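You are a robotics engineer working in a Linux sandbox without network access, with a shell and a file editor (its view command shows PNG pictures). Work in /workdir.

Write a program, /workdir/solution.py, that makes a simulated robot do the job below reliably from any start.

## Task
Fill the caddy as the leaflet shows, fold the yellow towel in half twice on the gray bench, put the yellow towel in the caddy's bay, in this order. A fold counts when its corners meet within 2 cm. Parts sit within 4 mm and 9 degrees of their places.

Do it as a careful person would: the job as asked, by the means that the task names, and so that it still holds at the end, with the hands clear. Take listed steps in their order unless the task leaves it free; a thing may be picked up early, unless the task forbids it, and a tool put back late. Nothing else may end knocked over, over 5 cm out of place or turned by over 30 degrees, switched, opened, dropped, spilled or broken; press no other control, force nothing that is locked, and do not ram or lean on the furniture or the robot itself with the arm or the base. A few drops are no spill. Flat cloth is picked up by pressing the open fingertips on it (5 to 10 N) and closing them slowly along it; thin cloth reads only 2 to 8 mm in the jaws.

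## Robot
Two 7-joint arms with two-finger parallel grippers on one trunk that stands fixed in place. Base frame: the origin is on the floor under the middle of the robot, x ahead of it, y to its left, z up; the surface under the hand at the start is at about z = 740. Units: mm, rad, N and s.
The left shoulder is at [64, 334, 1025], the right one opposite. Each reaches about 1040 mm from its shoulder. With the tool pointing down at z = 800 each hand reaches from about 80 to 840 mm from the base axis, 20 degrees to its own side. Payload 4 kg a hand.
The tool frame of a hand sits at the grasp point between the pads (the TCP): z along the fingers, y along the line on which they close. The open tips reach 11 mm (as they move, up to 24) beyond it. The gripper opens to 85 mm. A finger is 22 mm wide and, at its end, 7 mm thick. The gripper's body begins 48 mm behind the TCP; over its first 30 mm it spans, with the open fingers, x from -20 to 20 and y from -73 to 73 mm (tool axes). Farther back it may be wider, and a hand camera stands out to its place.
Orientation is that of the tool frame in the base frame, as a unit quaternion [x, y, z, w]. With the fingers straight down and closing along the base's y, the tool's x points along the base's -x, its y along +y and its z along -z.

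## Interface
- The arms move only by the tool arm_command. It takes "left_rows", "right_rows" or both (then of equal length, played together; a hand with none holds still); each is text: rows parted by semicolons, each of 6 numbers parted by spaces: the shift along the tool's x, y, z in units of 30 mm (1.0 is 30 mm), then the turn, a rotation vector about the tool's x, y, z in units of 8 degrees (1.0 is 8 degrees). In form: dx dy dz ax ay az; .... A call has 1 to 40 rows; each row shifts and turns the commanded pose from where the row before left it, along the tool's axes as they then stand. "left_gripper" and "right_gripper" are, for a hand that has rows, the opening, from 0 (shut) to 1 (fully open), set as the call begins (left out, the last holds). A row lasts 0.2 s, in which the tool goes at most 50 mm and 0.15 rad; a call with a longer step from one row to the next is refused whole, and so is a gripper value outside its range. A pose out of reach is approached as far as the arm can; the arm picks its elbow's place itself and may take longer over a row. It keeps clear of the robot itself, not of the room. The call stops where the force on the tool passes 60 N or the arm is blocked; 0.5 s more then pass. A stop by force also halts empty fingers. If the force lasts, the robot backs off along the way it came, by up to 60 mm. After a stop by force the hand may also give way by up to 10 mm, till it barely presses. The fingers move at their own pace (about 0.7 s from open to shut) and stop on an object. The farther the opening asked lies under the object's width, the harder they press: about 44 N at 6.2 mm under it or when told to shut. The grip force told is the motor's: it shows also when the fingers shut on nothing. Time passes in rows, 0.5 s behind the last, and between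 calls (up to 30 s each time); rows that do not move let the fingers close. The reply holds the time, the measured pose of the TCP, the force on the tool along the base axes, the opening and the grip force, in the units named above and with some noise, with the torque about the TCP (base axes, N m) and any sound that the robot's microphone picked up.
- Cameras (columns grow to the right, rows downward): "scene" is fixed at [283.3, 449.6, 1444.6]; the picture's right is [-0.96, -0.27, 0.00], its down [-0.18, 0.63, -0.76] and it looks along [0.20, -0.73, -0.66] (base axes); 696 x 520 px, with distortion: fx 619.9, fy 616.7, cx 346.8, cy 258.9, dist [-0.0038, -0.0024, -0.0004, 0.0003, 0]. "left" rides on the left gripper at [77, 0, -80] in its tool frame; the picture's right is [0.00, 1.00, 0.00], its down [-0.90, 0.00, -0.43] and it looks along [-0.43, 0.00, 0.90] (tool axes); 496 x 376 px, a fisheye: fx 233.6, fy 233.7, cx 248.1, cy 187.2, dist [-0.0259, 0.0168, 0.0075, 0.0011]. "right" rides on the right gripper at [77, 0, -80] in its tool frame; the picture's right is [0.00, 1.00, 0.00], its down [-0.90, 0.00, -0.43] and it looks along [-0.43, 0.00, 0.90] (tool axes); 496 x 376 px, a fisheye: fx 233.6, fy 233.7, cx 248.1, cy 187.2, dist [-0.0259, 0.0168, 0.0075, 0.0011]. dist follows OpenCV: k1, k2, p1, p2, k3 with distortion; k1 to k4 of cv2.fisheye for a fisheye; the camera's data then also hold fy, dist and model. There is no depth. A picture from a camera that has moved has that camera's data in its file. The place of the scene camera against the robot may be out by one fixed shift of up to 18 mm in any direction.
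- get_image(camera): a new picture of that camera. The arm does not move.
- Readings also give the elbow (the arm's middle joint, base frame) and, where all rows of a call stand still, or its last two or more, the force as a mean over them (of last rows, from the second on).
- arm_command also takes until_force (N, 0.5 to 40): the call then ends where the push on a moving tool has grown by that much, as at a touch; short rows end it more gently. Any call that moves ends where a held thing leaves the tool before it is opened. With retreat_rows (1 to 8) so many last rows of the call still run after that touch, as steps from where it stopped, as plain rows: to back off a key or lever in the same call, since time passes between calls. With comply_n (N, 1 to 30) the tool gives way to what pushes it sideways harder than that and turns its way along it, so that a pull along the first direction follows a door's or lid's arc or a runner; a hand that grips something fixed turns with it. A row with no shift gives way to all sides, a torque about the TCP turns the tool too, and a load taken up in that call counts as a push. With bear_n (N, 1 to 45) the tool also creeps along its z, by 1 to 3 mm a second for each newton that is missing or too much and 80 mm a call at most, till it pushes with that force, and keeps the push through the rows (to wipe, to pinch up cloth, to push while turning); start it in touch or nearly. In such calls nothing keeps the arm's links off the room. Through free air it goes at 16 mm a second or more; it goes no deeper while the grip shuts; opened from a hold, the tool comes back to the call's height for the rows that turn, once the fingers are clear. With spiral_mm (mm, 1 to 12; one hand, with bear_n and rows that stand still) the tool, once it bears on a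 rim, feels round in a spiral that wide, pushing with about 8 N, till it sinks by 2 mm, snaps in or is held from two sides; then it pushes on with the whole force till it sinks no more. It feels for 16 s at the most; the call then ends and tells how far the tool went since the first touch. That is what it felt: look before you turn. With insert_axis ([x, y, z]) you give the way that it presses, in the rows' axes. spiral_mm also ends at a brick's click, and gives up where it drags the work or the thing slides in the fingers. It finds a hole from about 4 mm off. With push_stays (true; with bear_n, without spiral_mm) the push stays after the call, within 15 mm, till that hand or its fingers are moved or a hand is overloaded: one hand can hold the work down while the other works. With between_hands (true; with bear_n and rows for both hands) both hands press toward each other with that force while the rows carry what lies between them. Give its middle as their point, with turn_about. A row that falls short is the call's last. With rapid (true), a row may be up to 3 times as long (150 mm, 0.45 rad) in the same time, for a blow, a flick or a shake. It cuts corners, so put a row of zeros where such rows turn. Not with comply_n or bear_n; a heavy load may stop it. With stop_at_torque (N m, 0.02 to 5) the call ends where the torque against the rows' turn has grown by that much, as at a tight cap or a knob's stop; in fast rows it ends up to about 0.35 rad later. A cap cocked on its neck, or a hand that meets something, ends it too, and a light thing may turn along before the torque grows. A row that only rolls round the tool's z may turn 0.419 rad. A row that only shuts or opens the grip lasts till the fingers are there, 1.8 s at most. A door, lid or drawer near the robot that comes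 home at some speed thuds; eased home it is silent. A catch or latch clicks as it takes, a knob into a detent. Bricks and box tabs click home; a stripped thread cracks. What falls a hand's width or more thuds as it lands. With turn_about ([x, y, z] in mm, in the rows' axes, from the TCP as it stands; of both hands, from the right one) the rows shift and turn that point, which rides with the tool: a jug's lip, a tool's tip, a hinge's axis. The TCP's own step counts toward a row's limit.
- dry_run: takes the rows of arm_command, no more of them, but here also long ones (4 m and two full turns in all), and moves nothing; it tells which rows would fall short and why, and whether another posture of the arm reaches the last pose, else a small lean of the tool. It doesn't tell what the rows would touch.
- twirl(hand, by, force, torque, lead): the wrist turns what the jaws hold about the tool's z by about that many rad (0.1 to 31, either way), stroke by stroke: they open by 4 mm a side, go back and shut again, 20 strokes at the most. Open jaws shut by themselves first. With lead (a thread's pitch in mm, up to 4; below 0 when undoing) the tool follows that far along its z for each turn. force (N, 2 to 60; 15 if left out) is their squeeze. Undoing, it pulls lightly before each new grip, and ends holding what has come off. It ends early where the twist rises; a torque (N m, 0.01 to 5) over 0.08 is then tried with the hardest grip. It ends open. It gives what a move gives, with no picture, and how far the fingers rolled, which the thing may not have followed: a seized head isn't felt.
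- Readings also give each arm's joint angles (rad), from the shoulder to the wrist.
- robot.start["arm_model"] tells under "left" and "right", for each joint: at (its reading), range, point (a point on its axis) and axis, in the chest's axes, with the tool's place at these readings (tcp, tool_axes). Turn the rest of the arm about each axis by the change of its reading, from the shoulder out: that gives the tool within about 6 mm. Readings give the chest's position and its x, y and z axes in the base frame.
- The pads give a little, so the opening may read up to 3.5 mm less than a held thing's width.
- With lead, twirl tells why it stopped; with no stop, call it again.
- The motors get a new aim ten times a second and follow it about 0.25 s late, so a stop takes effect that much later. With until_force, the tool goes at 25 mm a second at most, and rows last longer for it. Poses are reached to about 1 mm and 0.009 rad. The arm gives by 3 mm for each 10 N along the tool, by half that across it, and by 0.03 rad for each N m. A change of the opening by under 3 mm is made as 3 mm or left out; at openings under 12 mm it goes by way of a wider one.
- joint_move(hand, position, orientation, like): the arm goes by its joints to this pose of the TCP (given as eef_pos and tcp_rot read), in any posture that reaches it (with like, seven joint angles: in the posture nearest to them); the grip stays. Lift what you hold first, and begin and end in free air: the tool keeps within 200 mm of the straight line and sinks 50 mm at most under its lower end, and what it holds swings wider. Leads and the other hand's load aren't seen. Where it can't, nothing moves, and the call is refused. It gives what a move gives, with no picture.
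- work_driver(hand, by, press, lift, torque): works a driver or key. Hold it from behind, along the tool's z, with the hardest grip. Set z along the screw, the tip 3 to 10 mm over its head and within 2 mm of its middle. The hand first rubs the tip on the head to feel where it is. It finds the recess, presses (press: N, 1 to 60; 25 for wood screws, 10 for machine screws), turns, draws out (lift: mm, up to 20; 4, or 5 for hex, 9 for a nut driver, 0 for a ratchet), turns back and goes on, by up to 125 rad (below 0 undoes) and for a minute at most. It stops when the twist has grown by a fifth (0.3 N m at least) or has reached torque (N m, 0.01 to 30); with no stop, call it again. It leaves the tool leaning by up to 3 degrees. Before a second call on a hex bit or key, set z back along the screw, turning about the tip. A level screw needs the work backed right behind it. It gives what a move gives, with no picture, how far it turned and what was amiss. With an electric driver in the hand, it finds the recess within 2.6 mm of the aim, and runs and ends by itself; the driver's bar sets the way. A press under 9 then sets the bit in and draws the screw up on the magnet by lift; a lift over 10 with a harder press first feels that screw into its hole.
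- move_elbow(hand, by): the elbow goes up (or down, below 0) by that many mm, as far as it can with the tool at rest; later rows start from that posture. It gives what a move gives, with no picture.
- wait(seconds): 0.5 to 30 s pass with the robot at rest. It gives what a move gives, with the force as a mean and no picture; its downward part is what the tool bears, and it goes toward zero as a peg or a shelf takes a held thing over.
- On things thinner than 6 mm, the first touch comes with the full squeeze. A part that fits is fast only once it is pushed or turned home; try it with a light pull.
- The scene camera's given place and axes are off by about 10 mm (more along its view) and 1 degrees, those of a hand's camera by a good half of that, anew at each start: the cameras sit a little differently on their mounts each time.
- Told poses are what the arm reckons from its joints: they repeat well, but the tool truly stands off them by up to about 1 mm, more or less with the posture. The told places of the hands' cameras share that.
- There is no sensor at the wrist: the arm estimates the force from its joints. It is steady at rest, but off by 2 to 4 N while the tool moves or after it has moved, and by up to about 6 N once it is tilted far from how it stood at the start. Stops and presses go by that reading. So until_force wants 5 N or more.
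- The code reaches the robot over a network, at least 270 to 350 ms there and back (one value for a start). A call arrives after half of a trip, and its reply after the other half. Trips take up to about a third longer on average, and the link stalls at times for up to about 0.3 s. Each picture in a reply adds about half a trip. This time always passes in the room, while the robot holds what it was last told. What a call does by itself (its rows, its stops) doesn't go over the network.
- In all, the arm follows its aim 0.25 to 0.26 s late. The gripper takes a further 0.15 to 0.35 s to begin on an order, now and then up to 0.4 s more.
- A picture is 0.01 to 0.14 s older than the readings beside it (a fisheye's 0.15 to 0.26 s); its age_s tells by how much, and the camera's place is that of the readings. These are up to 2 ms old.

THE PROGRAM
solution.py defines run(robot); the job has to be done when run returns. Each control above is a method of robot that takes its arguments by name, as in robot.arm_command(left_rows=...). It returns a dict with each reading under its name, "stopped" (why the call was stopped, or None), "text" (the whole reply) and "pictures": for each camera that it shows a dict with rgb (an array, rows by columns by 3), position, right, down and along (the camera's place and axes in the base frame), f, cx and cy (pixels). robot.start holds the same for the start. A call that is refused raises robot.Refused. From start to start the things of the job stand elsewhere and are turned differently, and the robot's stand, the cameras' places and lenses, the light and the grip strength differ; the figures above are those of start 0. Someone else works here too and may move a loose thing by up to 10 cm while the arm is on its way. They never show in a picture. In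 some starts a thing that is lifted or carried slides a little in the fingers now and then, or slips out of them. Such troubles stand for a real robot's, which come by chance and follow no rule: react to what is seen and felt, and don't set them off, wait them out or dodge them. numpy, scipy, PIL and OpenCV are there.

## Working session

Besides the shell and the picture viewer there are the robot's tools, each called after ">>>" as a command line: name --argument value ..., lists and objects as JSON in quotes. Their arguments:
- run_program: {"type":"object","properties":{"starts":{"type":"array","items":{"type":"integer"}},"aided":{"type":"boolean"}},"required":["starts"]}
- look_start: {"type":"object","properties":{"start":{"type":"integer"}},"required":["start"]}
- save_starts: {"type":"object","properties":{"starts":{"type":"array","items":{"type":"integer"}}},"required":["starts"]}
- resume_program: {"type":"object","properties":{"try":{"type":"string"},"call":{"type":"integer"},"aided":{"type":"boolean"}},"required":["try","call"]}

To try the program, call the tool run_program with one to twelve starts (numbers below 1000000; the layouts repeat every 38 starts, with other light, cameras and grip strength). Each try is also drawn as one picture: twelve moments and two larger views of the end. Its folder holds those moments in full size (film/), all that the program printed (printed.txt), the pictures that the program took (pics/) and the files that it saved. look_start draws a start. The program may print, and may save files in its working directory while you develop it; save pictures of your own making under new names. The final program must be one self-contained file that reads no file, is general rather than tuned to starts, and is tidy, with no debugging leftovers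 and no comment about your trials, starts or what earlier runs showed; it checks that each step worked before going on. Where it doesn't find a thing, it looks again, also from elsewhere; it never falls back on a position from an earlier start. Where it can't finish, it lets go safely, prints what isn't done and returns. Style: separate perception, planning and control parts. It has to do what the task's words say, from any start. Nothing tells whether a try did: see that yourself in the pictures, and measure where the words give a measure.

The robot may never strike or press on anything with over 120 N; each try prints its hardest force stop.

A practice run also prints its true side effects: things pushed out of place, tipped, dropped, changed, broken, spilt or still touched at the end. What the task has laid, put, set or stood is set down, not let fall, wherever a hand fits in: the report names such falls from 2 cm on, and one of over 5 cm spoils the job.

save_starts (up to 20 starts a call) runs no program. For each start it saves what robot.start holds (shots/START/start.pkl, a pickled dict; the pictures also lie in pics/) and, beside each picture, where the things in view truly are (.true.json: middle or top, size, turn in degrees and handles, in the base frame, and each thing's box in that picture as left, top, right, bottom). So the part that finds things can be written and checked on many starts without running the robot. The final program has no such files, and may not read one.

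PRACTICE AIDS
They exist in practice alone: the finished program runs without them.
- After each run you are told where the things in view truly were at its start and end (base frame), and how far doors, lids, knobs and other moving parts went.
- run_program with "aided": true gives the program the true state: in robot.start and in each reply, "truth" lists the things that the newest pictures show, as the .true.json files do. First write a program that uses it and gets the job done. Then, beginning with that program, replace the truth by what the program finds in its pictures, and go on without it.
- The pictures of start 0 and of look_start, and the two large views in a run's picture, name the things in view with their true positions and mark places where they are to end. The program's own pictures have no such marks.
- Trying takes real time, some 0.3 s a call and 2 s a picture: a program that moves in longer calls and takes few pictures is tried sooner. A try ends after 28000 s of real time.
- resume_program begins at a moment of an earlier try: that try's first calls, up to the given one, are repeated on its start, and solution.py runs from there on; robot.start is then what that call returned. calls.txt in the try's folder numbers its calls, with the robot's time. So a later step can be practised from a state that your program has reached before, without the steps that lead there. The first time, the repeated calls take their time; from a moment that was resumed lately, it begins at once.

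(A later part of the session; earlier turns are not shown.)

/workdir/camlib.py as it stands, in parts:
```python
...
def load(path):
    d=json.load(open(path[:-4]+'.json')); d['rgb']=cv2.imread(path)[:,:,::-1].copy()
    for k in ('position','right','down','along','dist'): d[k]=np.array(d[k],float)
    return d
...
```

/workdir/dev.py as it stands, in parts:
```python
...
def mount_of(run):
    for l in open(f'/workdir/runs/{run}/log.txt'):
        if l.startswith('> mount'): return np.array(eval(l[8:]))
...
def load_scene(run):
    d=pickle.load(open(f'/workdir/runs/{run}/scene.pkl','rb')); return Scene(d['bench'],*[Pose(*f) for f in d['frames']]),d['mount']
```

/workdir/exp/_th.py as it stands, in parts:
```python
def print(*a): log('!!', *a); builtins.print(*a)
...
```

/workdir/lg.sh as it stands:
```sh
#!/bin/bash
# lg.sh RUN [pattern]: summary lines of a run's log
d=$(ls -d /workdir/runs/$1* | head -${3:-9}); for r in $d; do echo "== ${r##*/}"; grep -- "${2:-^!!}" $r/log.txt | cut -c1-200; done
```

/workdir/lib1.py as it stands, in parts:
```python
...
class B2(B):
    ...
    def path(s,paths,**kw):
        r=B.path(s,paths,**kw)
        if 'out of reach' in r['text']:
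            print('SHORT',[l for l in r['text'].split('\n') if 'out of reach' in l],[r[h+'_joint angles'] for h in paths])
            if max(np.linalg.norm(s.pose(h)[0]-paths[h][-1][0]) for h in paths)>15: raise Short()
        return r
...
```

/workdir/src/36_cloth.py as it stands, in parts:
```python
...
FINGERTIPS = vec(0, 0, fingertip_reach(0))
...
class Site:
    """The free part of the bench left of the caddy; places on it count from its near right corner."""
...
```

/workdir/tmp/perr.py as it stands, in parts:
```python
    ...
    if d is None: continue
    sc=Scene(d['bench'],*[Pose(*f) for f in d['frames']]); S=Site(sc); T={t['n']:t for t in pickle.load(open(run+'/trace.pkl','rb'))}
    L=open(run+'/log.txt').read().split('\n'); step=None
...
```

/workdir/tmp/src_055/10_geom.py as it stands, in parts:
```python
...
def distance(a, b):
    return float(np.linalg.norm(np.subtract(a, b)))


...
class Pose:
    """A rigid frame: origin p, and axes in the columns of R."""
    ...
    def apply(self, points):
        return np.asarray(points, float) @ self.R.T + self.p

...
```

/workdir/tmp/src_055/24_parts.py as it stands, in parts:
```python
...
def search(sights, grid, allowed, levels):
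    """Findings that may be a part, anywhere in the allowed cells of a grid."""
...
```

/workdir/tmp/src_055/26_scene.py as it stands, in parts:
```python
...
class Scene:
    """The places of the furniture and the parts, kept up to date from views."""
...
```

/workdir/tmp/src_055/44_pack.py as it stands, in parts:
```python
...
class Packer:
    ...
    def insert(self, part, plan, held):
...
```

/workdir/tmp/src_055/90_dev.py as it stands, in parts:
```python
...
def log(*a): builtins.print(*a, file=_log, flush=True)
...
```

>>> run_program --starts '[41,48,51,59]' --aided true

```text
start 41: the program ran to its end; ended at 568 s after 226 calls; force stops 0; side effects: none; picture: runs/057_start41/film.png
truly, at the start (base frame, mm): green caddy middle [558.0, -109.0, 755.0], turned -107.0 degrees; bamboo rib middle [646.0, -423.0, 776.0], turned -89.0 degrees; blue rib middle [689.0, -423.0, 776.0], turned -89.0 degrees; red rib middle [603.0, -424.0, 776.0], turned -89.0 degrees; slip jar middle [354.0, -372.0, 765.0], turned 65.0 degrees; texture roller middle [427.0, -311.0, 773.0], turned 65.0 degrees; round stamp middle [635.0, -574.0, 766.0], turned -101.0 degrees; square stamp middle [462.0, -435.0, 775.0], turned -8.0 degrees; slip brush middle [412.0, -386.0, 819.0], turned -89.0 degrees; yellow towel middle [668.0, 41.0, 759.0], its own corners [[628.0, 36.0, 741.0], [579.0, 106.0, 757.0], [722.0, 20.0, 760.0], [740.0, -54.0, 771.0]], 26% lying open; gray bench top [735.0, -120.0, 740.0], turned -90.0 degrees; caddy's bay top [611.0, -125.0, 746.0], turned -107.0 degrees; drying board middle [548.0, -424.0, 754.0], turned -89.0 degrees
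truly, at the end (base frame, mm): green caddy middle [558.0, -109.0, 755.0], turned -107.0 degrees; bamboo rib middle [646.0, -423.0, 776.0], turned -89.0 degrees; blue rib middle [689.0, -423.0, 776.0], turned -89.0 degrees; red rib middle [603.0, -424.0, 776.0], turned -89.0 degrees; slip jar middle [354.0, -372.0, 765.0], turned 65.0 degrees; texture roller middle [427.0, -311.0, 773.0], turned 65.0 degrees; round stamp middle [635.0, -574.0, 766.0], turned -101.0 degrees; square stamp middle [462.0, -435.0, 775.0], turned -8.0 degrees; slip brush middle [412.0, -386.0, 819.0], turned -89.0 degrees; yellow towel middle [563.0, 244.0, 744.0], its own corners [[465.0, 285.0, 745.0], [676.0, 382.0, 741.0], [635.0, 80.0, 742.0], [399.0, 122.0, 747.0]], 74% lying open; gray bench top [735.0, -120.0, 740.0], turned -90.0 degrees; caddy's bay top [611.0, -125.0, 746.0], turned -107.0 degrees
FAILED

start 48: the program ran to its end; ended at 461 s after 187 calls; force stops 0; side effects: none; picture: runs/057_start48/film.png
truly, at the start (base frame, mm): green caddy middle [598.0, -179.0, 755.0], turned -90.0 degrees; bamboo rib middle [707.0, -460.0, 776.0], turned -87.0 degrees; blue rib middle [750.0, -458.0, 776.0], turned -87.0 degrees; red rib middle [664.0, -462.0, 776.0], turned -87.0 degrees; slip jar middle [664.0, -537.0, 774.0], turned 100.0 degrees; texture roller middle [820.0, -611.0, 773.0], turned 91.0 degrees; round stamp middle [452.0, -606.0, 766.0], turned -83.0 degrees; square stamp middle [543.0, -453.0, 775.0], turned -13.0 degrees; slip brush middle [472.0, -431.0, 819.0], turned -87.0 degrees; yellow towel middle [616.0, -7.0, 759.0], its own corners [[577.0, -4.0, 741.0], [530.0, 60.0, 760.0], [678.0, -10.0, 741.0], [668.0, -92.0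, 790.0]], 22% lying open; gray bench top [785.0, -170.0, 740.0], turned -90.0 degrees; caddy's bay top [653.0, -178.0, 746.0], turned -90.0 degrees; drying board middle [609.0, -465.0, 754.0], turned -87.0 degrees
truly, at the end (base frame, mm): green caddy middle [598.0, -179.0, 755.0], turned -90.0 degrees; bamboo rib middle [707.0, -460.0, 776.0], turned -87.0 degrees; blue rib middle [750.0, -458.0, 776.0], turned -87.0 degrees; red rib middle [664.0, -462.0, 776.0], turned -87.0 degrees; slip jar middle [664.0, -537.0, 774.0], turned 100.0 degrees; texture roller middle [820.0, -611.0, 773.0], turned 91.0 degrees; round stamp middle [452.0, -606.0, 766.0], turned -83.0 degrees; square stamp middle [543.0, -453.0, 775.0], turned -13.0 degrees; slip brush middle [472.0, -431.0, 819.0], turned -87.0 degrees; yellow towel middle [662.0, -134.0, 758.0], its own corners [[725.0, -50.0, 776.0], [727.0, -134.0, 757.0], [734.0, -56.0, 772.0], [729.0, -57.0, 776.0]], 27% lying open; gray bench top [785.0, -170.0, 740.0], turned -90.0 degrees; caddy's bay top [653.0, -179.0, 746.0], turned -90.0 degrees; throwing kit leaflet middle [942.0, -151.0, 873.0], turned -81.0 degrees; drying board middle [609.0, -465.0, 754.0], turned -87.0 degrees
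towel: the fingers did not catch it
FAILED

start 51: the program ran to its end; ended at 464 s after 191 calls; force stops 0; side effects: none; picture: runs/057_start51/film.png
truly, at the start (base frame, mm): green caddy middle [468.0, -143.0, 755.0], turned -96.0 degrees; bamboo rib middle [507.0, -459.0, 776.0], turned -87.0 degrees; blue rib middle [550.0, -457.0, 776.0], turned -87.0 degrees; red rib middle [464.0, -461.0, 776.0], turned -87.0 degrees; slip jar middle [387.0, -637.0, 765.0], turned -160.0 degrees; texture roller middle [451.0, -534.0, 782.0], turned 81.0 degrees; round stamp middle [347.0, -484.0, 775.0], turned 49.0 degrees; square stamp middle [298.0, -587.0, 766.0], turned 34.0 degrees; slip brush middle [272.0, -431.0, 819.0], turned -87.0 degrees; yellow towel middle [404.0, 46.0, 763.0], its own corners [[374.0, 41.0, 741.0], [319.0, 97.0, 764.0], [468.0, 55.0, 741.0], [474.0, -35.0, 743.0]], 23% lying open; gray bench top [585.0, -170.0, 740.0], turned -90.0 degrees; caddy's bay top [523.0, -148.0, 746.0], turned -96.0 degrees; throwing kit leaflet middle [783.0, -175.0, 873.0], turned -83.0 degrees; drying board middle [409.0, -464.0, 754.0], turned -87.0 degrees
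truly, at the end (base frame, mm): green caddy middle [468.0, -143.0, 755.0], turned -96.0 degrees; bamboo rib middle [507.0, -459.0, 776.0], turned -87.0 degrees; blue rib middle [550.0, -457.0, 776.0], turned -87.0 degrees; red rib middle [464.0, -461.0, 776.0], turned -87.0 degrees; slip jar middle [387.0, -637.0, 765.0], turned -160.0 degrees; texture roller middle [451.0, -534.0, 782.0], turned 81.0 degrees; round stamp middle [347.0, -484.0, 775.0], turned 49.0 degrees; square stamp middle [298.0, -587.0, 766.0], turned 34.0 degrees; slip brush middle [272.0, -431.0, 819.0], turned -87.0 degrees; yellow towel middle [496.0, 184.0, 748.0], its own corners [[589.0, 29.0, 742.0], [306.0, 113.0, 741.0], [446.0, 132.0, 741.0], [607.0, 312.0, 762.0]], 62% lying open; gray bench top [585.0, -170.0, 740.0], turned -90.0 degrees; caddy's bay top [523.0, -148.0, 746.0], turned -96.0 degrees
towel: it slipped from the fingers
towel: the hands did not get it to its place: out of reach
FAILED

start 59: the program ran to its end; ended at 553 s after 229 calls; force stops 0; side effects: none; picture: runs/057_start59/film.png
truly, at the start (base frame, mm): green caddy middle [605.0, -115.0, 755.0], turned -77.0 degrees; bamboo rib middle [693.0, -430.0, 776.0], turned -90.0 degrees; blue rib middle [736.0, -430.0, 776.0], turned -90.0 degrees; red rib middle [650.0, -430.0, 776.0], turned -90.0 degrees; slip jar middle [862.0, -429.0, 765.0], turned 119.0 degrees; texture roller middle [502.0, -296.0, 773.0], turned -137.0 degrees; round stamp middle [661.0, -352.0, 775.0], turned 56.0 degrees; square stamp middle [520.0, -491.0, 775.0], turned -45.0 degrees; slip brush middle [460.0, -390.0, 819.0], turned -90.0 degrees; yellow towel middle [662.0, 122.0, 759.0],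 its own corners [[611.0, 113.0, 741.0], [595.0, 196.0, 766.0], [720.0, 105.0, 741.0], [671.0, 22.0, 741.0]], 22% lying open; gray bench top [785.0, -120.0, 740.0], turned -90.0 degrees; caddy's bay top [659.0, -102.0, 746.0], turned -77.0 degrees; drying board middle [595.0, -430.0, 754.0], turned -90.0 degrees
truly, at the end (base frame, mm): green caddy middle [605.0, -115.0, 755.0], turned -77.0 degrees; bamboo rib middle [693.0, -430.0, 776.0], turned -90.0 degrees; blue rib middle [736.0, -430.0, 776.0], turned -90.0 degrees; red rib middle [650.0, -430.0, 776.0], turned -90.0 degrees; slip jar middle [862.0, -429.0, 765.0], turned 119.0 degrees; texture roller middle [502.0, -296.0, 773.0], turned -137.0 degrees; round stamp middle [661.0, -352.0, 775.0], turned 56.0 degrees; square stamp middle [520.0, -491.0, 775.0], turned -45.0 degrees; slip brush middle [460.0, -390.0, 819.0], turned -90.0 degrees; yellow towel middle [604.0, 228.0, 748.0], its own corners [[494.0, 315.0, 741.0], [420.0, 130.0, 741.0], [728.0, 81.0, 752.0], [776.0, 313.0, 755.0]], 70% lying open; gray bench top [785.0, -120.0, 740.0], turned -90.0 degrees; caddy's bay top [659.0, -102.0, 746.0], turned -77.0 degrees
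towel: the hands did not get it to its place: stopped in row 6 (left hand): the held thing left the tool; the commanded pose is now the measured one
towel: its lowest corner could not be caught
FAILED
```

```bash
cd /workdir; ./lg.sh 057
```

```text
== 057_start41
!!   look#20 area 0.26 cut 0 flaws [190,147] C [[286,-48,1],[237,22,17],[380,-64,20],[398,-138,31]]
!! STEP fetch #20 t47.0
!!   look#22 area 0.24 cut 0 flaws [205,144] C [[286,-48,1],[237,22,17],[380,-64,20],[398,-138,31]]
!!   pinch r w3.7 at[262,4] corner 15
!!   look#34 area 0.31 cut 0 flaws [185,90] C [[266,133,7],[331,92,15],[168,151,8],[133,132,1]]
!! STEP open_out #34 t82.9
!!   pinch r w3.3 at[123,122] corner 22
!!   tip [-10,-9,-318] true [5,5,-336]
!!   caught l w1.5 L319 corner1 [28,-3,10] z [1150,1050,1181,1392]
!!   tip [-11,-38,-299] true [-8,-46,-321]
!!   caught r w1.5 L300 corner3 [20,2,42] z [1202,1368,1163,1074]
!!   look#68 area 0.57 cut 108 flaws [288,24] C [[161,233,1],[287,407,25],[77,206,1],[285,-1,8]]
!!   MISS#73 op28.0 r w0.0 lean4
!!   pinch r w1.9 at[96,210] corner 13
!!   look#86 area 0.78 cut 0 flaws [19,47] C [[150,362,1],[303,317,3],[295,25,11],[60,64,1]]
!! STEP lay_anew #86 t212.2
!!   pinch l w2.2 at[180,337] corner 33 r w2.2 at[99,67] corner 31
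!!   panel#103 f0 m2.57 [554,255] 1 L [217.9 219.5] W [315.5 308.7] stray [4,2,3,2] blunt [1,3,4,3] C [[66,158,3],[-81,157,1],[-80,-147,1],[67,-155,5]] [147,147,304,313]
!! STEP lay_anew #103 t257.7
!!   MISS#111 op42.0 l w2.2 lean0 r w0.0 lean0
!!   pinch l w2.2 at[140,315] corner 17 r w2.2 at[143,32] corner 17
!!   panel#126 f0 m3.63 [554,243] 1 L [224.2 207.3] W [298.8 313.5] stray [4,6,17,5] blunt [2,7,6,5] C [[-107,157,1],[42,144,4],[62,-161,1],[-98,-158,3]] [150,160,306,315]
!! STEP lay_anew #126 t318.6
!!   pinch l w2.2 at[138,298] corner 32 r w2.2 at[153,17] corner 34
!!   panel#143 f0 m2.51 [551,245] 1 L [218.5 218.7] W [313.6 312.7] stray [2,2,3,2] blunt [2,3,3,1] C [[69,155,3],[-78,155,1],[-81,-156,1],[65,-156,4]] [146,147,311,311]
!! STEP lay_anew #143 t364.2
!!   pinch l w2.2 at[135,299] corner 18 r w2.2 at[138,15] corner 15
!!   look#160 area 0.63 cut 0 flaws [5,120] C [[159,325,1],[247,326,4],[249,14,3],[161,11,1]]
!! STEP open_out #160 t408.7
!!   pinch r w2.2 at[149,26] corner 19
!!   tip [54,-4,-306] true [65,9,-336]
!!   caught l w1.9 L313 corner1 [29,-1,17] z [1165,1060,1176,1391]
!!   tip [-8,-61,-303] true [-12,-57,-326]
!!   caught r w1.5 L306 corner3 [23,-5,-10] z [1206,1367,1164,1072]
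!!   tip [-7,61,-306] true [-1,71,-325]
!!   caught l w1.5 L309 corner1 [18,0,-5] z [1164,1074,1182,1376]
!!   look#208 area 0.53 cut 52 flaws [68,26] C [[141,203,3],[291,402,41],[107,175,1],[342,0,3]]
!!   MISS#213 op28.0 r w0.0 lean1
!!   pinch r w2.2 at[125,183] corner 16
!!   look#226 area 0.73 cut 0 flaws [61,44] C [[123,201,5],[334,298,1],[293,-4,2],[57,38,7]]
!! FAILED 
== 057_start48
!!   look#20 area 0.23 cut 0 flaws [182,185] C [[183,23,1],[136,87,20],[284,17,1],[274,-65,50]]
!! STEP fetch #20 t45.4
!!   look#22 area 0.21 cut 0 flaws [194,176] C [[183,23,1],[136,87,20],[284,17,1],[274,-65,50]]
!!   pinch r w4.1 at[160,64] corner 13
!!   look#34 area 0.33 cut 0 flaws [232,42] C [[285,169,23],[346,43,36],[187,159,4],[98,149,1]]
!! STEP open_out #34 t76.7
!!   pinch r w3.2 at[100,118] corner 38
!!   tip [-1,-19,-321] true [-9,-25,-347]
!!   caught l w1.7 L323 corner1 [29,3,17] z [1219,1046,1153,1417]
!!   tip [-36,51,-323] true [-37,59,-341]
!!   caught r w1.7 L333 corner3 [-2,-1,24] z [1188,1367,1216,1074]
!!   look#68 area 0.56 cut 99 flaws [183,123] C [[84,239,1],[296,413,21],[159,213,1],[291,5,1]]
!!   MISS#73 op28.0 r w0.0 lean2
!!   pinch r w2.3 at[103,241] corner 14
!!   look#86 area 0.76 cut 0 flaws [63,18] C [[328,1,13],[293,275,8],[115,264,3],[30,94,1]]
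!! STEP lay_anew #86 t208.1
!!   MISS#92 op42.0 l w2.3 lean0 r w0.0 lean7
!!   MISS#96 op44.0 r w0.0 lean6
!!   MISS#100 op80.0 r w0.0 lean7
!! towel: the fingers did not catch it
!!   look#110 area 0.73 cut 0 flaws [70,23] C [[343,23,5],[278,279,7],[100,251,3],[35,77,1]]
!! STEP lay_anew #110 t263.9
!!   MISS#116 op42.0 l w2.3 lean0 r w0.0 lean10
!!   MISS#120 op44.0 r w0.0 lean9
!!   pinch l w2.3 at[58,111] corner 34 r w2.3 at[336,65] corner 7
!!   panel#133 f0 m0.84 [590,150] 1 L [243.4 263.2] W [308.6 312.3] stray [5,4,4,5] blunt [3,2,5,0] C [[111,-160,7],[-126,-159,2],[-123,157,1],[78,147,3]] [201,237,309,316]
!! STEP fold_sheet #133 t328.3
!!   pinch l w2.3 at[211,319] corner 40 r w2.3 at[217,34] corner 79
!!     pinched#142 w2.3/2.3 [[77,-161,4],[-127,-161,2],[-130,156,1],[39,145,3]]
!!     hang#143 w2.3/2.3 [[11,-159,37],[-2,-158,42],[1,158,40],[16,149,36]]
!!   panel#150 f1 m0.78 [593,96] 27 L [315.9 311.2] W [146.3 145.3] stray [6,4,5,2] blunt [3,7,3,1] C [[-159,66,1],[-160,66,3],[158,71,2],[154,70,1]] [2,4]
!! STEP fold_strip #150 t370.1
!!   pinch l w3.2 at[178,164] corner 141 r w3.2 at[227,68] corner 191
!!     pinched#157 w3.2/3.2 [[-143,73,1],[-143,73,3],[140,82,2],[138,80,1]]
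!!     hang#158 w3.2/3.2 [[-13,77,36],[-24,78,43],[-8,79,37],[-12,73,36]]
!!   panel#167 f2 m0.24 [536,90] 1 L [158.4 158.1] W [145.5 145.1] stray [2,2,1,2] blunt [3,3,2,3] C [[-81,71,5],[-77,71,7],[-70,75,1],[-70,69,3]] [12]
!! STEP stow #167 t416.7
!!   pinch r w1.7 at[183,117] corner 123
!!   smoothed#181 [42.0] 86 [[73,169,-57],[75,85,-76],[82,163,-61],[77,162,-57]]
!!   panel#187 f2 m3.24 [656,-133] -4 L [162.3 131.6] W [176.2 163.6] stray [4,9,10,7] blunt [4,6,12,8] C [[63,87,36],[71,3,17],[73,81,32],[68,80,36]] [86]
!! FAILED 
== 057_start51
!!   look#20 area 0.22 cut 0 flaws [191,177] C [[94,18,1],[39,74,24],[188,32,1],[194,-58,3]]
!! STEP fetch #20 t46.0
!!   look#22 area 0.21 cut 0 flaws [188,188] C [[94,18,1],[39,74,24],[188,32,1],[194,-58,3]]
!!   pinch r w2.7 at[57,62] corner 26
!!   look#34 area 0.27 cut 0 flaws [231,101] C [[243,135,13],[373,52,20],[185,186,17],[128,150,1]]
!! STEP open_out #34 t76.2
!!   pinch r w4.1 at[129,133] corner 23
!!   tip [-48,-39,-270] true [-53,-33,-296]
!!   caught l w1.7 L280 corner1 [29,-2,-2] z [1273,1098,1174,1376]
!!   tip [5,-31,-299] true [6,-32,-321]
!!   caught r w1.7 L300 corner3 [15,0,0] z [1187,1370,1191,1083]
!!   look#71 area 0.46 cut 55 flaws [274,41] C [[124,197,1],[290,409,42],[118,218,1],[320,3,1]]
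!!   pinch r w0.7 at[136,219] corner 20
!! towel: it slipped from the fingers
!!   look#87 area 0.25 cut 0 flaws [167,92] C [[162,193,6],[301,104,1],[118,128,3],[111,133,1]]
!! STEP open_out #87 t208.5
!!   pinch r w3.7 at[91,96] corner 39
!!   tip [40,-31,-255] true [43,-24,-277]
!!   caught l w1.7 L263 corner2 [23,0,4] z [1361,1196,1120,1283]
!! towel: the hands did not get it to its place: out of reach
!! STEP fetch #113 t281.0
!!   look#116 area 0.18 cut 0 flaws [212,127] C [[119,99,1],[167,199,1],[269,130,8],[179,173,1]]
!!   pinch r w3.7 at[73,133] corner 58
!!   look#128 area 0.26 cut 0 flaws [236,68] C [[330,116,1],[314,142,31],[181,204,2],[105,182,3]]
!! STEP open_out #128 t316.2
!!   pinch l w2.4 at[127,168] corner 13
!!   tip [20,-31,-323] true [17,-29,-344]
!!   caught r w2.0 L325 corner1 [21,0,6] z [1137,1051,1212,1394]
!!   tip [0,58,-289] true [-7,69,-312]
!!   caught l w2.0 L292 corner3 [29,4,-11] z [1173,1376,1180,1080]
!!   tip [-2,-61,-281] true [9,-51,-318]
!!   caught r w1.7 L285 corner1 [36,0,21] z [1168,1078,1207,1368]
!!   look#177 area 0.58 cut 66 flaws [283,72] C [[101,205,12],[306,-8,3],[166,208,5],[293,404,47]]
!!   pinch r w1.7 at[119,206] corner 9
!!   look#191 area 0.62 cut 0 flaws [171,21] C [[309,6,2],[26,90,1],[166,109,1],[327,289,22]]
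!! FAILED 
== 057_start59
!!   look#20 area 0.20 cut 0 flaws [179,222] C [[217,44,1],[201,127,26],[326,36,1],[277,-47,1]]
!! STEP open_out #20 t45.6
!!   pinch r w2.9 at[213,114] corner 30
!!   tip [12,62,-344] true [9,59,-370]
!!   caught l w1.6 L347 corner3 [26,-1,14] z [1165,1380,1129,1026]
!!   tip [0,-67,-297] true [-5,-67,-319]
!!   caught r w2.0 L300 corner1 [20,0,-6] z [1150,1081,1220,1370]
!!   look#57 area 0.55 cut 107 flaws [99,27] C [[92,179,4],[319,-5,9],[144,238,3],[287,405,22]]
!!   pinch r w1.6 at[110,182] corner 16
!!   look#71 area 0.68 cut 0 flaws [88,16] C [[306,15,25],[33,102,1],[132,212,1],[320,316,1]]
!! STEP lay_anew #71 t169.6
!!   pinch l w2.3 at[61,133] corner 29 r w2.3 at[313,52] corner 10
!!   look#89 area 0.75 cut 0 flaws [80,72] C [[301,19,27],[270,285,5],[37,278,1],[133,82,1]]
!! STEP open_out #89 t228.2
!!   pinch l w1.2 at[56,264] corner 19
!! towel: the hands did not get it to its place: stopped in row 6 (left hand): the held thing left the tool; the commanded pose is now the measured one
!!   look#105 area 0.18 cut 0 flaws [186,197] C [[77,315,10],[30,258,2],[3,209,-65],[25,221,1]]
!! STEP open_out #105 t267.5
!!   pinch l w4.4 at[23,200] corner 23
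!!   tip None true [10,-36,-251]
!!   tip [-36,-73,-173] true [14,44,-255]
!!   tip None true [9,-35,-250]
!! towel: its lowest corner could not be caught
!! STEP fetch #140 t345.6
!!   look#143 area 0.23 cut 0 flaws [214,170] C [[215,231,15],[119,201,2],[162,125,17],[258,118,1]]
!!   pinch r w2.3 at[107,188] corner 14
!!   look#155 area 0.48 cut 0 flaws [168,113] C [[231,116,9],[323,78,2],[295,110,2],[184,195,1]]
!! STEP open_out #155 t380.9
!!   pinch l w2.3 at[124,177] corner 52
!!   tip [-31,-63,-155] true [-35,-46,-250]
!!   tip [-33,-64,-248] true [-36,-64,-269]
!!   caught r w2.0 L250 corner1 [21,0,25] z [1262,1126,1156,1328]
!!   tip [8,57,-333] true [-1,56,-349]
!!   caught l w2.0 L336 corner3 [9,0,1] z [1192,1374,1127,1054]
!!   tip [5,-62,-299] true [10,-64,-318]
!!   caught r w1.6 L302 corner1 [21,0,19] z [1171,1075,1202,1388]
!!   look#211 area 0.56 cut 118 flaws [60,240] C [[149,164,15],[303,-11,1],[101,232,9],[291,393,36]]
!!   MISS#216 op28.0 r w0.0 lean10
!!   pinch r w2.0 at[118,236] corner 10
!!   look#229 area 0.70 cut 0 flaws [110,15] C [[100,246,1],[26,61,1],[334,12,12],[382,244,15]]
!! FAILED 
```

```bash
cd /workdir; cat > tmp/lays.py <<'EOF'
import sys; sys.path.insert(0,'/workdir')
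from dev import *
I=lambda a: str(np.round(a).astype(int).tolist()).replace(', ',',')
for run in sorted(glob.glob('runs/05[4-9]*')):
    r=run[5:]
    if not os.path.exists(run+'/scene.pkl'): continue
    d=pickle.load(open(run+'/scene.pkl','rb')); sc=Scene(d['bench'],*[Pose(*f) for f in d['frames']]); S=Site(sc); T={t['n']:t for t in pickle.load(open(run+'/trace.pkl','rb'))}
    L=open(run+'/log.txt').read().split('\n'); step=None
    for l in L:
        if 'STEP' in l: step=l.split()[2]
        m=re.search(r"#(\d+) arm_c.*'until_force': 6}",l)
        if m and ' l[' in l and ' r[' in l:
            n=int(m.group(1)); t=T[n]; tips={h:Pose(t[h][0],Rotation.from_quat(t[h][1]).as_matrix()).apply(FINGERTIPS) for h in ('left','right')}
            mid=(tips['left']+tips['right'])/2; C=t['C']; o=np.argsort(C[:,2]); lo=o[:2][np.argsort(-C[o[:2],1])]; hi=o[2:][np.argsort(-C[o[2:],1])]
            e=T.get(n+1); 
            print(r,step[:4],n,'front',round(sc.bench[0]-S.corner[0]),'d',round(distance(*tips.values())),'top',I(C[hi]-mid),'low',I(C[lo]-mid),'z0',round(mid[2]-740),'laid',I(e['C'][lo]-S.corner) if e else '')
EOF
python3 tmp/lays.py
cat > tmp/gath.py <<'EOF'
import sys; sys.path.insert(0,'/workdir')
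from dev import *
rows=[]
for run in sorted(glob.glob('runs/0[45]*')):
    if not os.path.exists(run+'/trace.pkl') or run[5:8]<'044': continue
    T={t['n']:t for t in pickle.load(open(run+'/trace.pkl','rb'))}
    L=open(run+'/log.txt').read().split('\n'); step=None
    for l in L:
        if 'STEP' in l: step=l.split()[2]
        m=re.search(r"#(\d+) arm_c.*'bear_n': \d+, '\w+_gripper': 0.0[,}]",l)
        if m:
            n=int(m.group(1))
            if n not in T or n-1 not in T: continue
            for h in ('left','right'):
                if f"'{h}_gripper'" in l:
                    R=Rotation.from_quat(T[n-1][h][1]).as_matrix(); rows.append((step,h[0],round(T[n-1][h][2]),round(abs(np.degrees(np.arcsin(R[2,1])))),round(abs(np.degrees(np.arcsin(R[2,0])))),T[n][h][2],run[5:],n))
import collections
for step in ('fetch','open_out','lay_anew','fold_sheet','fold_strip','stow'):
    R=[r for r in rows if r[0]==step]; print(step,len(R))
    g=collections.defaultdict(list)
    for r in R: g[(r[1],int(round(r[2]/5)*5),'roll%d'%(r[3]//3*3),'pitch%d'%(r[4]//3*3))].append(r[5])
    for k in sorted(g): print('   ',*k,'n',len(g[k]),'miss',sum(w<0.5 for w in g[k]),'single',sum(0.5<=w<1.85 for w in g[k]))
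EOF
python3 tmp/gath.py
```

```text
054_start39 open 89 front -34 d 258 top [[1,133,16],[0,-123,12]] low [[5,140,-253],[41,-147,-263]] z0 334 laid [[64,275,1],[139,-5,20]]
054_start39 lay_ 103 front -34 d 228 top [[0,118,9],[-19,-172,-8]] low [[12,88,-265],[31,-105,-258]] z0 333 laid [[66,230,1],[73,19,4]]
054_start39 lay_ 119 front -34 d 273 top [[-1,151,3],[0,-151,0]] low [[-7,148,-281],[-1,-135,-282]] z0 331 laid [[41,297,7],[49,12,16]]
054_start39 open 243 front -34 d 272 top [[-18,163,7],[0,-152,11]] low [[-38,90,-157],[-8,-64,-270]] z0 334 laid [[174,264,7],[57,105,4]]
054_start42 open 61 front -86 d 264 top [[1,152,11],[-1,-140,-4]] low [[-35,149,-229],[19,-126,-285]] z0 334 laid [[98,311,2],[49,19,1]]
054_start42 lay_ 75 front -86 d 273 top [[1,152,1],[0,-148,-1]] low [[13,156,-283],[8,-125,-274]] z0 333 laid [[42,316,1],[37,30,1]]
054_start42 open 205 front -86 d 245 top [[-2,149,17],[-1,-131,-1]] low [[-11,112,-195],[46,-125,-255]] z0 333 laid [[143,263,23],[75,9,1]]
054_start46 open 68 front 0 d 282 top [[-1,139,48],[-1,-156,-2]] low [[-35,149,-250],[-2,-121,-284]] z0 333 laid [[52,308,8],[41,16,2]]
054_start54 open 70 front 0 d 269 top [[2,134,37],[0,-143,14]] low [[1,153,-258],[-1,-133,-293]] z0 332 laid [[23,293,1],[17,-1,1]]
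056_start41 open 81 front 0 d 256 top [[1,135,5],[0,-141,11]] low [[-10,-126,-269],[-1,-139,-4]] z0 331 laid [[48,37,4],[302,9,11]]
056_start41 lay_ 95 front 0 d 274 top [[-15,145,-21],[-2,-146,-11]] low [[3,135,-264],[6,-144,-271]] z0 331 laid [[46,294,3],[43,6,3]]
056_start41 open 199 front 0 d 245 top [[1,147,34],[0,-118,3]] low [[90,97,-205],[14,-73,-297]] z0 332 laid [[165,215,1],[14,63,5]]
056_start51 open 80 front -86 d 263 top [[-2,153,19],[-6,-144,-7]] low [[-45,141,-244],[-3,-68,-314]] z0 331 laid [[61,244,3],[1,79,1]]
056_start51 lay_ 96 front -86 d 296 top [[-9,155,-28],[-7,-162,-15]] low [[19,162,-235],[14,-141,-250]] z0 332 laid [[75,334,1],[55,23,1]]
056_start59 open 60 front 0 d 277 top [[0,157,29],[-1,-153,-1]] low [[-4,24,-182],[14,-89,-275]] z0 333 laid [[133,177,1],[31,89,1]]
056_start59 lay_ 80 front 0 d 280 top [[-4,157,-15],[-13,-137,-32]] low [[-4,136,-268],[13,-148,-257]] z0 330 laid [[37,293,1],[54,-2,1]]
056_start59 open 200 front 0 d 305 top [[-17,94,3],[-1,-171,-2]] low [[-15,101,-138],[21,-38,-273]] z0 333 laid [[197,342,13],[49,142,1]]
057_start41 open 80 front 0 d 281 top [[-3,169,13],[-10,-140,-12]] low [[8,183,-171],[12,-112,-247]] z0 335 laid [[153,362,1],[57,64,1]]
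057_start41 lay_ 97 front 0 d 294 top [[-4,163,-29],[-1,-154,-30]] low [[20,159,-236],[8,-143,-232]] z0 335 laid [[130,327,1],[132,21,1]]
057_start41 lay_ 120 front 0 d 295 top [[0,148,-54],[18,-162,-19]] low [[17,154,-205],[26,-153,-204]] z0 335 laid [[96,314,1],[118,-1,3]]
057_start41 lay_ 137 front 0 d 292 top [[-5,156,-31],[-4,-159,-29]] low [[19,148,-235],[12,-160,-235]] z0 335 laid [[127,315,1],[131,3,1]]
057_start41 lay_ 154 front 0 d 293 top [[-2,159,-57],[-1,-156,-56]] low [[12,158,-208],[9,-152,-208]] z0 336 laid [[158,323,2],[159,10,1]]
057_start41 open 220 front 0 d 279 top [[0,156,29],[-1,-159,4]] low [[5,32,-187],[17,-122,-249]] z0 335 laid [[124,200,5],[57,38,7]]
057_start48 open 80 front 0 d 255 top [[4,156,6],[0,-142,1]] low [[-48,128,-196],[6,-86,-278]] z0 335 laid [[119,261,2],[30,93,1]]
057_start48 lay_ 127 front 0 d 303 top [[-1,157,-29],[2,-158,0]] low [[15,161,-237],[21,-140,-246]] z0 336 laid [[70,331,1],[72,15,2]]
057_start51 open 185 front -86 d 249 top [[3,153,33],[-1,-132,2]] low [[7,-35,-143],[18,-82,-281]] z0 335 laid [[166,110,1],[26,90,1]]
057_start59 open 65 front 0 d 278 top [[-2,165,9],[0,-148,13]] low [[4,47,-184],[14,-85,-275]] z0 335 laid [[132,212,1],[33,102,1]]
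057_start59 lay_ 83 front 0 d 273 top [[-10,130,-29],[0,-145,-3]] low [[-28,130,-264],[74,-80,-230]] z0 333 laid [[37,278,1],[133,82,1]]
057_start59 open 223 front 0 d 247 top [[1,132,23],[-1,-134,1]] low [[13,142,-231],[3,-102,-286]] z0 336 laid [[100,246,1],[26,61,1]]
fetch 28
    r 30 roll0 pitch0 n 6 miss 1 single 0
    r 35 roll0 pitch0 n 2 miss 0 single 0
    r 40 roll0 pitch0 n 19 miss 0 single 0
    r 40 roll0 pitch3 n 1 miss 0 single 0
open_out 136
    l 30 roll0 pitch0 n 5 miss 0 single 0
    l 40 roll0 pitch0 n 11 miss 0 single 3
    r 30 roll0 pitch0 n 45 miss 11 single 9
    r 30 roll0 pitch12 n 1 miss 0 single 1
    r 30 roll0 pitch3 n 6 miss 2 single 3
    r 30 roll0 pitch6 n 4 miss 1 single 1
    r 30 roll0 pitch9 n 2 miss 1 single 1
    r 30 roll12 pitch15 n 1 miss 0 single 1
    r 30 roll3 pitch12 n 1 miss 0 single 0
    r 30 roll3 pitch9 n 1 miss 1 single 0
    r 30 roll6 pitch6 n 1 miss 1 single 0
    r 35 roll0 pitch0 n 2 miss 0 single 1
    r 40 roll0 pitch0 n 39 miss 0 single 1
    r 40 roll0 pitch6 n 3 miss 0 single 0
    r 45 roll0 pitch0 n 9 miss 0 single 0
    r 45 roll0 pitch3 n 1 miss 0 single 0
    r 45 roll0 pitch6 n 1 miss 0 single 0
    r 45 roll3 pitch0 n 1 miss 0 single 0
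    r 45 roll3 pitch9 n 1 miss 0 single 0
    r 45 roll6 pitch6 n 1 miss 0 single 0
lay_anew 107
    l 30 roll0 pitch0 n 28 miss 4 single 7
    l 40 roll0 pitch0 n 16 miss 1 single 1
    l 45 roll0 pitch0 n 6 miss 0 single 0
    l 55 roll0 pitch0 n 1 miss 0 single 0
    r 30 roll0 pitch0 n 26 miss 1 single 6
    r 30 roll12 pitch6 n 1 miss 0 single 1
    r 30 roll3 pitch3 n 1 miss 1 single 0
    r 40 roll0 pitch0 n 9 miss 1 single 0
    r 40 roll12 pitch3 n 1 miss 0 single 0
    r 40 roll12 pitch6 n 1 miss 1 single 0
    r 40 roll15 pitch6 n 1 miss 0 single 1
    r 40 roll3 pitch6 n 1 miss 0 single 0
    r 40 roll6 pitch3 n 1 miss 1 single 0
    r 40 roll9 pitch3 n 1 miss 1 single 0
    r 40 roll9 pitch9 n 1 miss 0 single 0
    r 45 roll0 pitch0 n 4 miss 0 single 0
    r 45 roll12 pitch6 n 1 miss 0 single 0
    r 45 roll3 pitch3 n 1 miss 1 single 0
    r 45 roll6 pitch3 n 1 miss 1 single 0
    r 45 roll9 pitch3 n 1 miss 1 single 0
    r 50 roll0 pitch0 n 1 miss 0 single 0
    r 60 roll3 pitch3 n 1 miss 1 single 0
    r 80 roll6 pitch3 n 1 miss 1 single 0
    r 80 roll9 pitch3 n 1 miss 0 single 0
fold_sheet 38
    l 40 roll0 pitch0 n 4 miss 0 single 0
    l 45 roll0 pitch0 n 4 miss 0 single 0
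    l 50 roll0 pitch0 n 11 miss 0 single 0
    r 40 roll0 pitch0 n 7 miss 0 single 0
    r 45 roll0 pitch0 n 1 miss 0 single 0
    r 50 roll0 pitch0 n 11 miss 0 single 0
fold_strip 35
    l 40 roll0 pitch0 n 1 miss 0 single 0
    l 40 roll0 pitch3 n 1 miss 0 single 0
    l 45 roll0 pitch0 n 2 miss 0 single 0
    l 45 roll0 pitch3 n 5 miss 0 single 0
    l 55 roll0 pitch0 n 1 miss 0 single 0
    l 70 roll0 pitch0 n 6 miss 0 single 0
    l 85 roll0 pitch0 n 2 miss 0 single 0
    r 40 roll0 pitch6 n 1 miss 0 single 0
    r 45 roll0 pitch6 n 7 miss 0 single 0
    r 55 roll0 pitch6 n 1 miss 0 single 0
    r 70 roll0 pitch6 n 6 miss 0 single 0
    r 85 roll0 pitch6 n 2 miss 0 single 0
stow 10
    r 40 roll0 pitch0 n 1 miss 0 single 0
    r 45 roll0 pitch0 n 1 miss 0 single 0
    r 65 roll0 pitch0 n 3 miss 0 single 0
    r 65 roll9 pitch3 n 1 miss 0 single 0
    r 85 roll0 pitch0 n 4 miss 0 single 0
```

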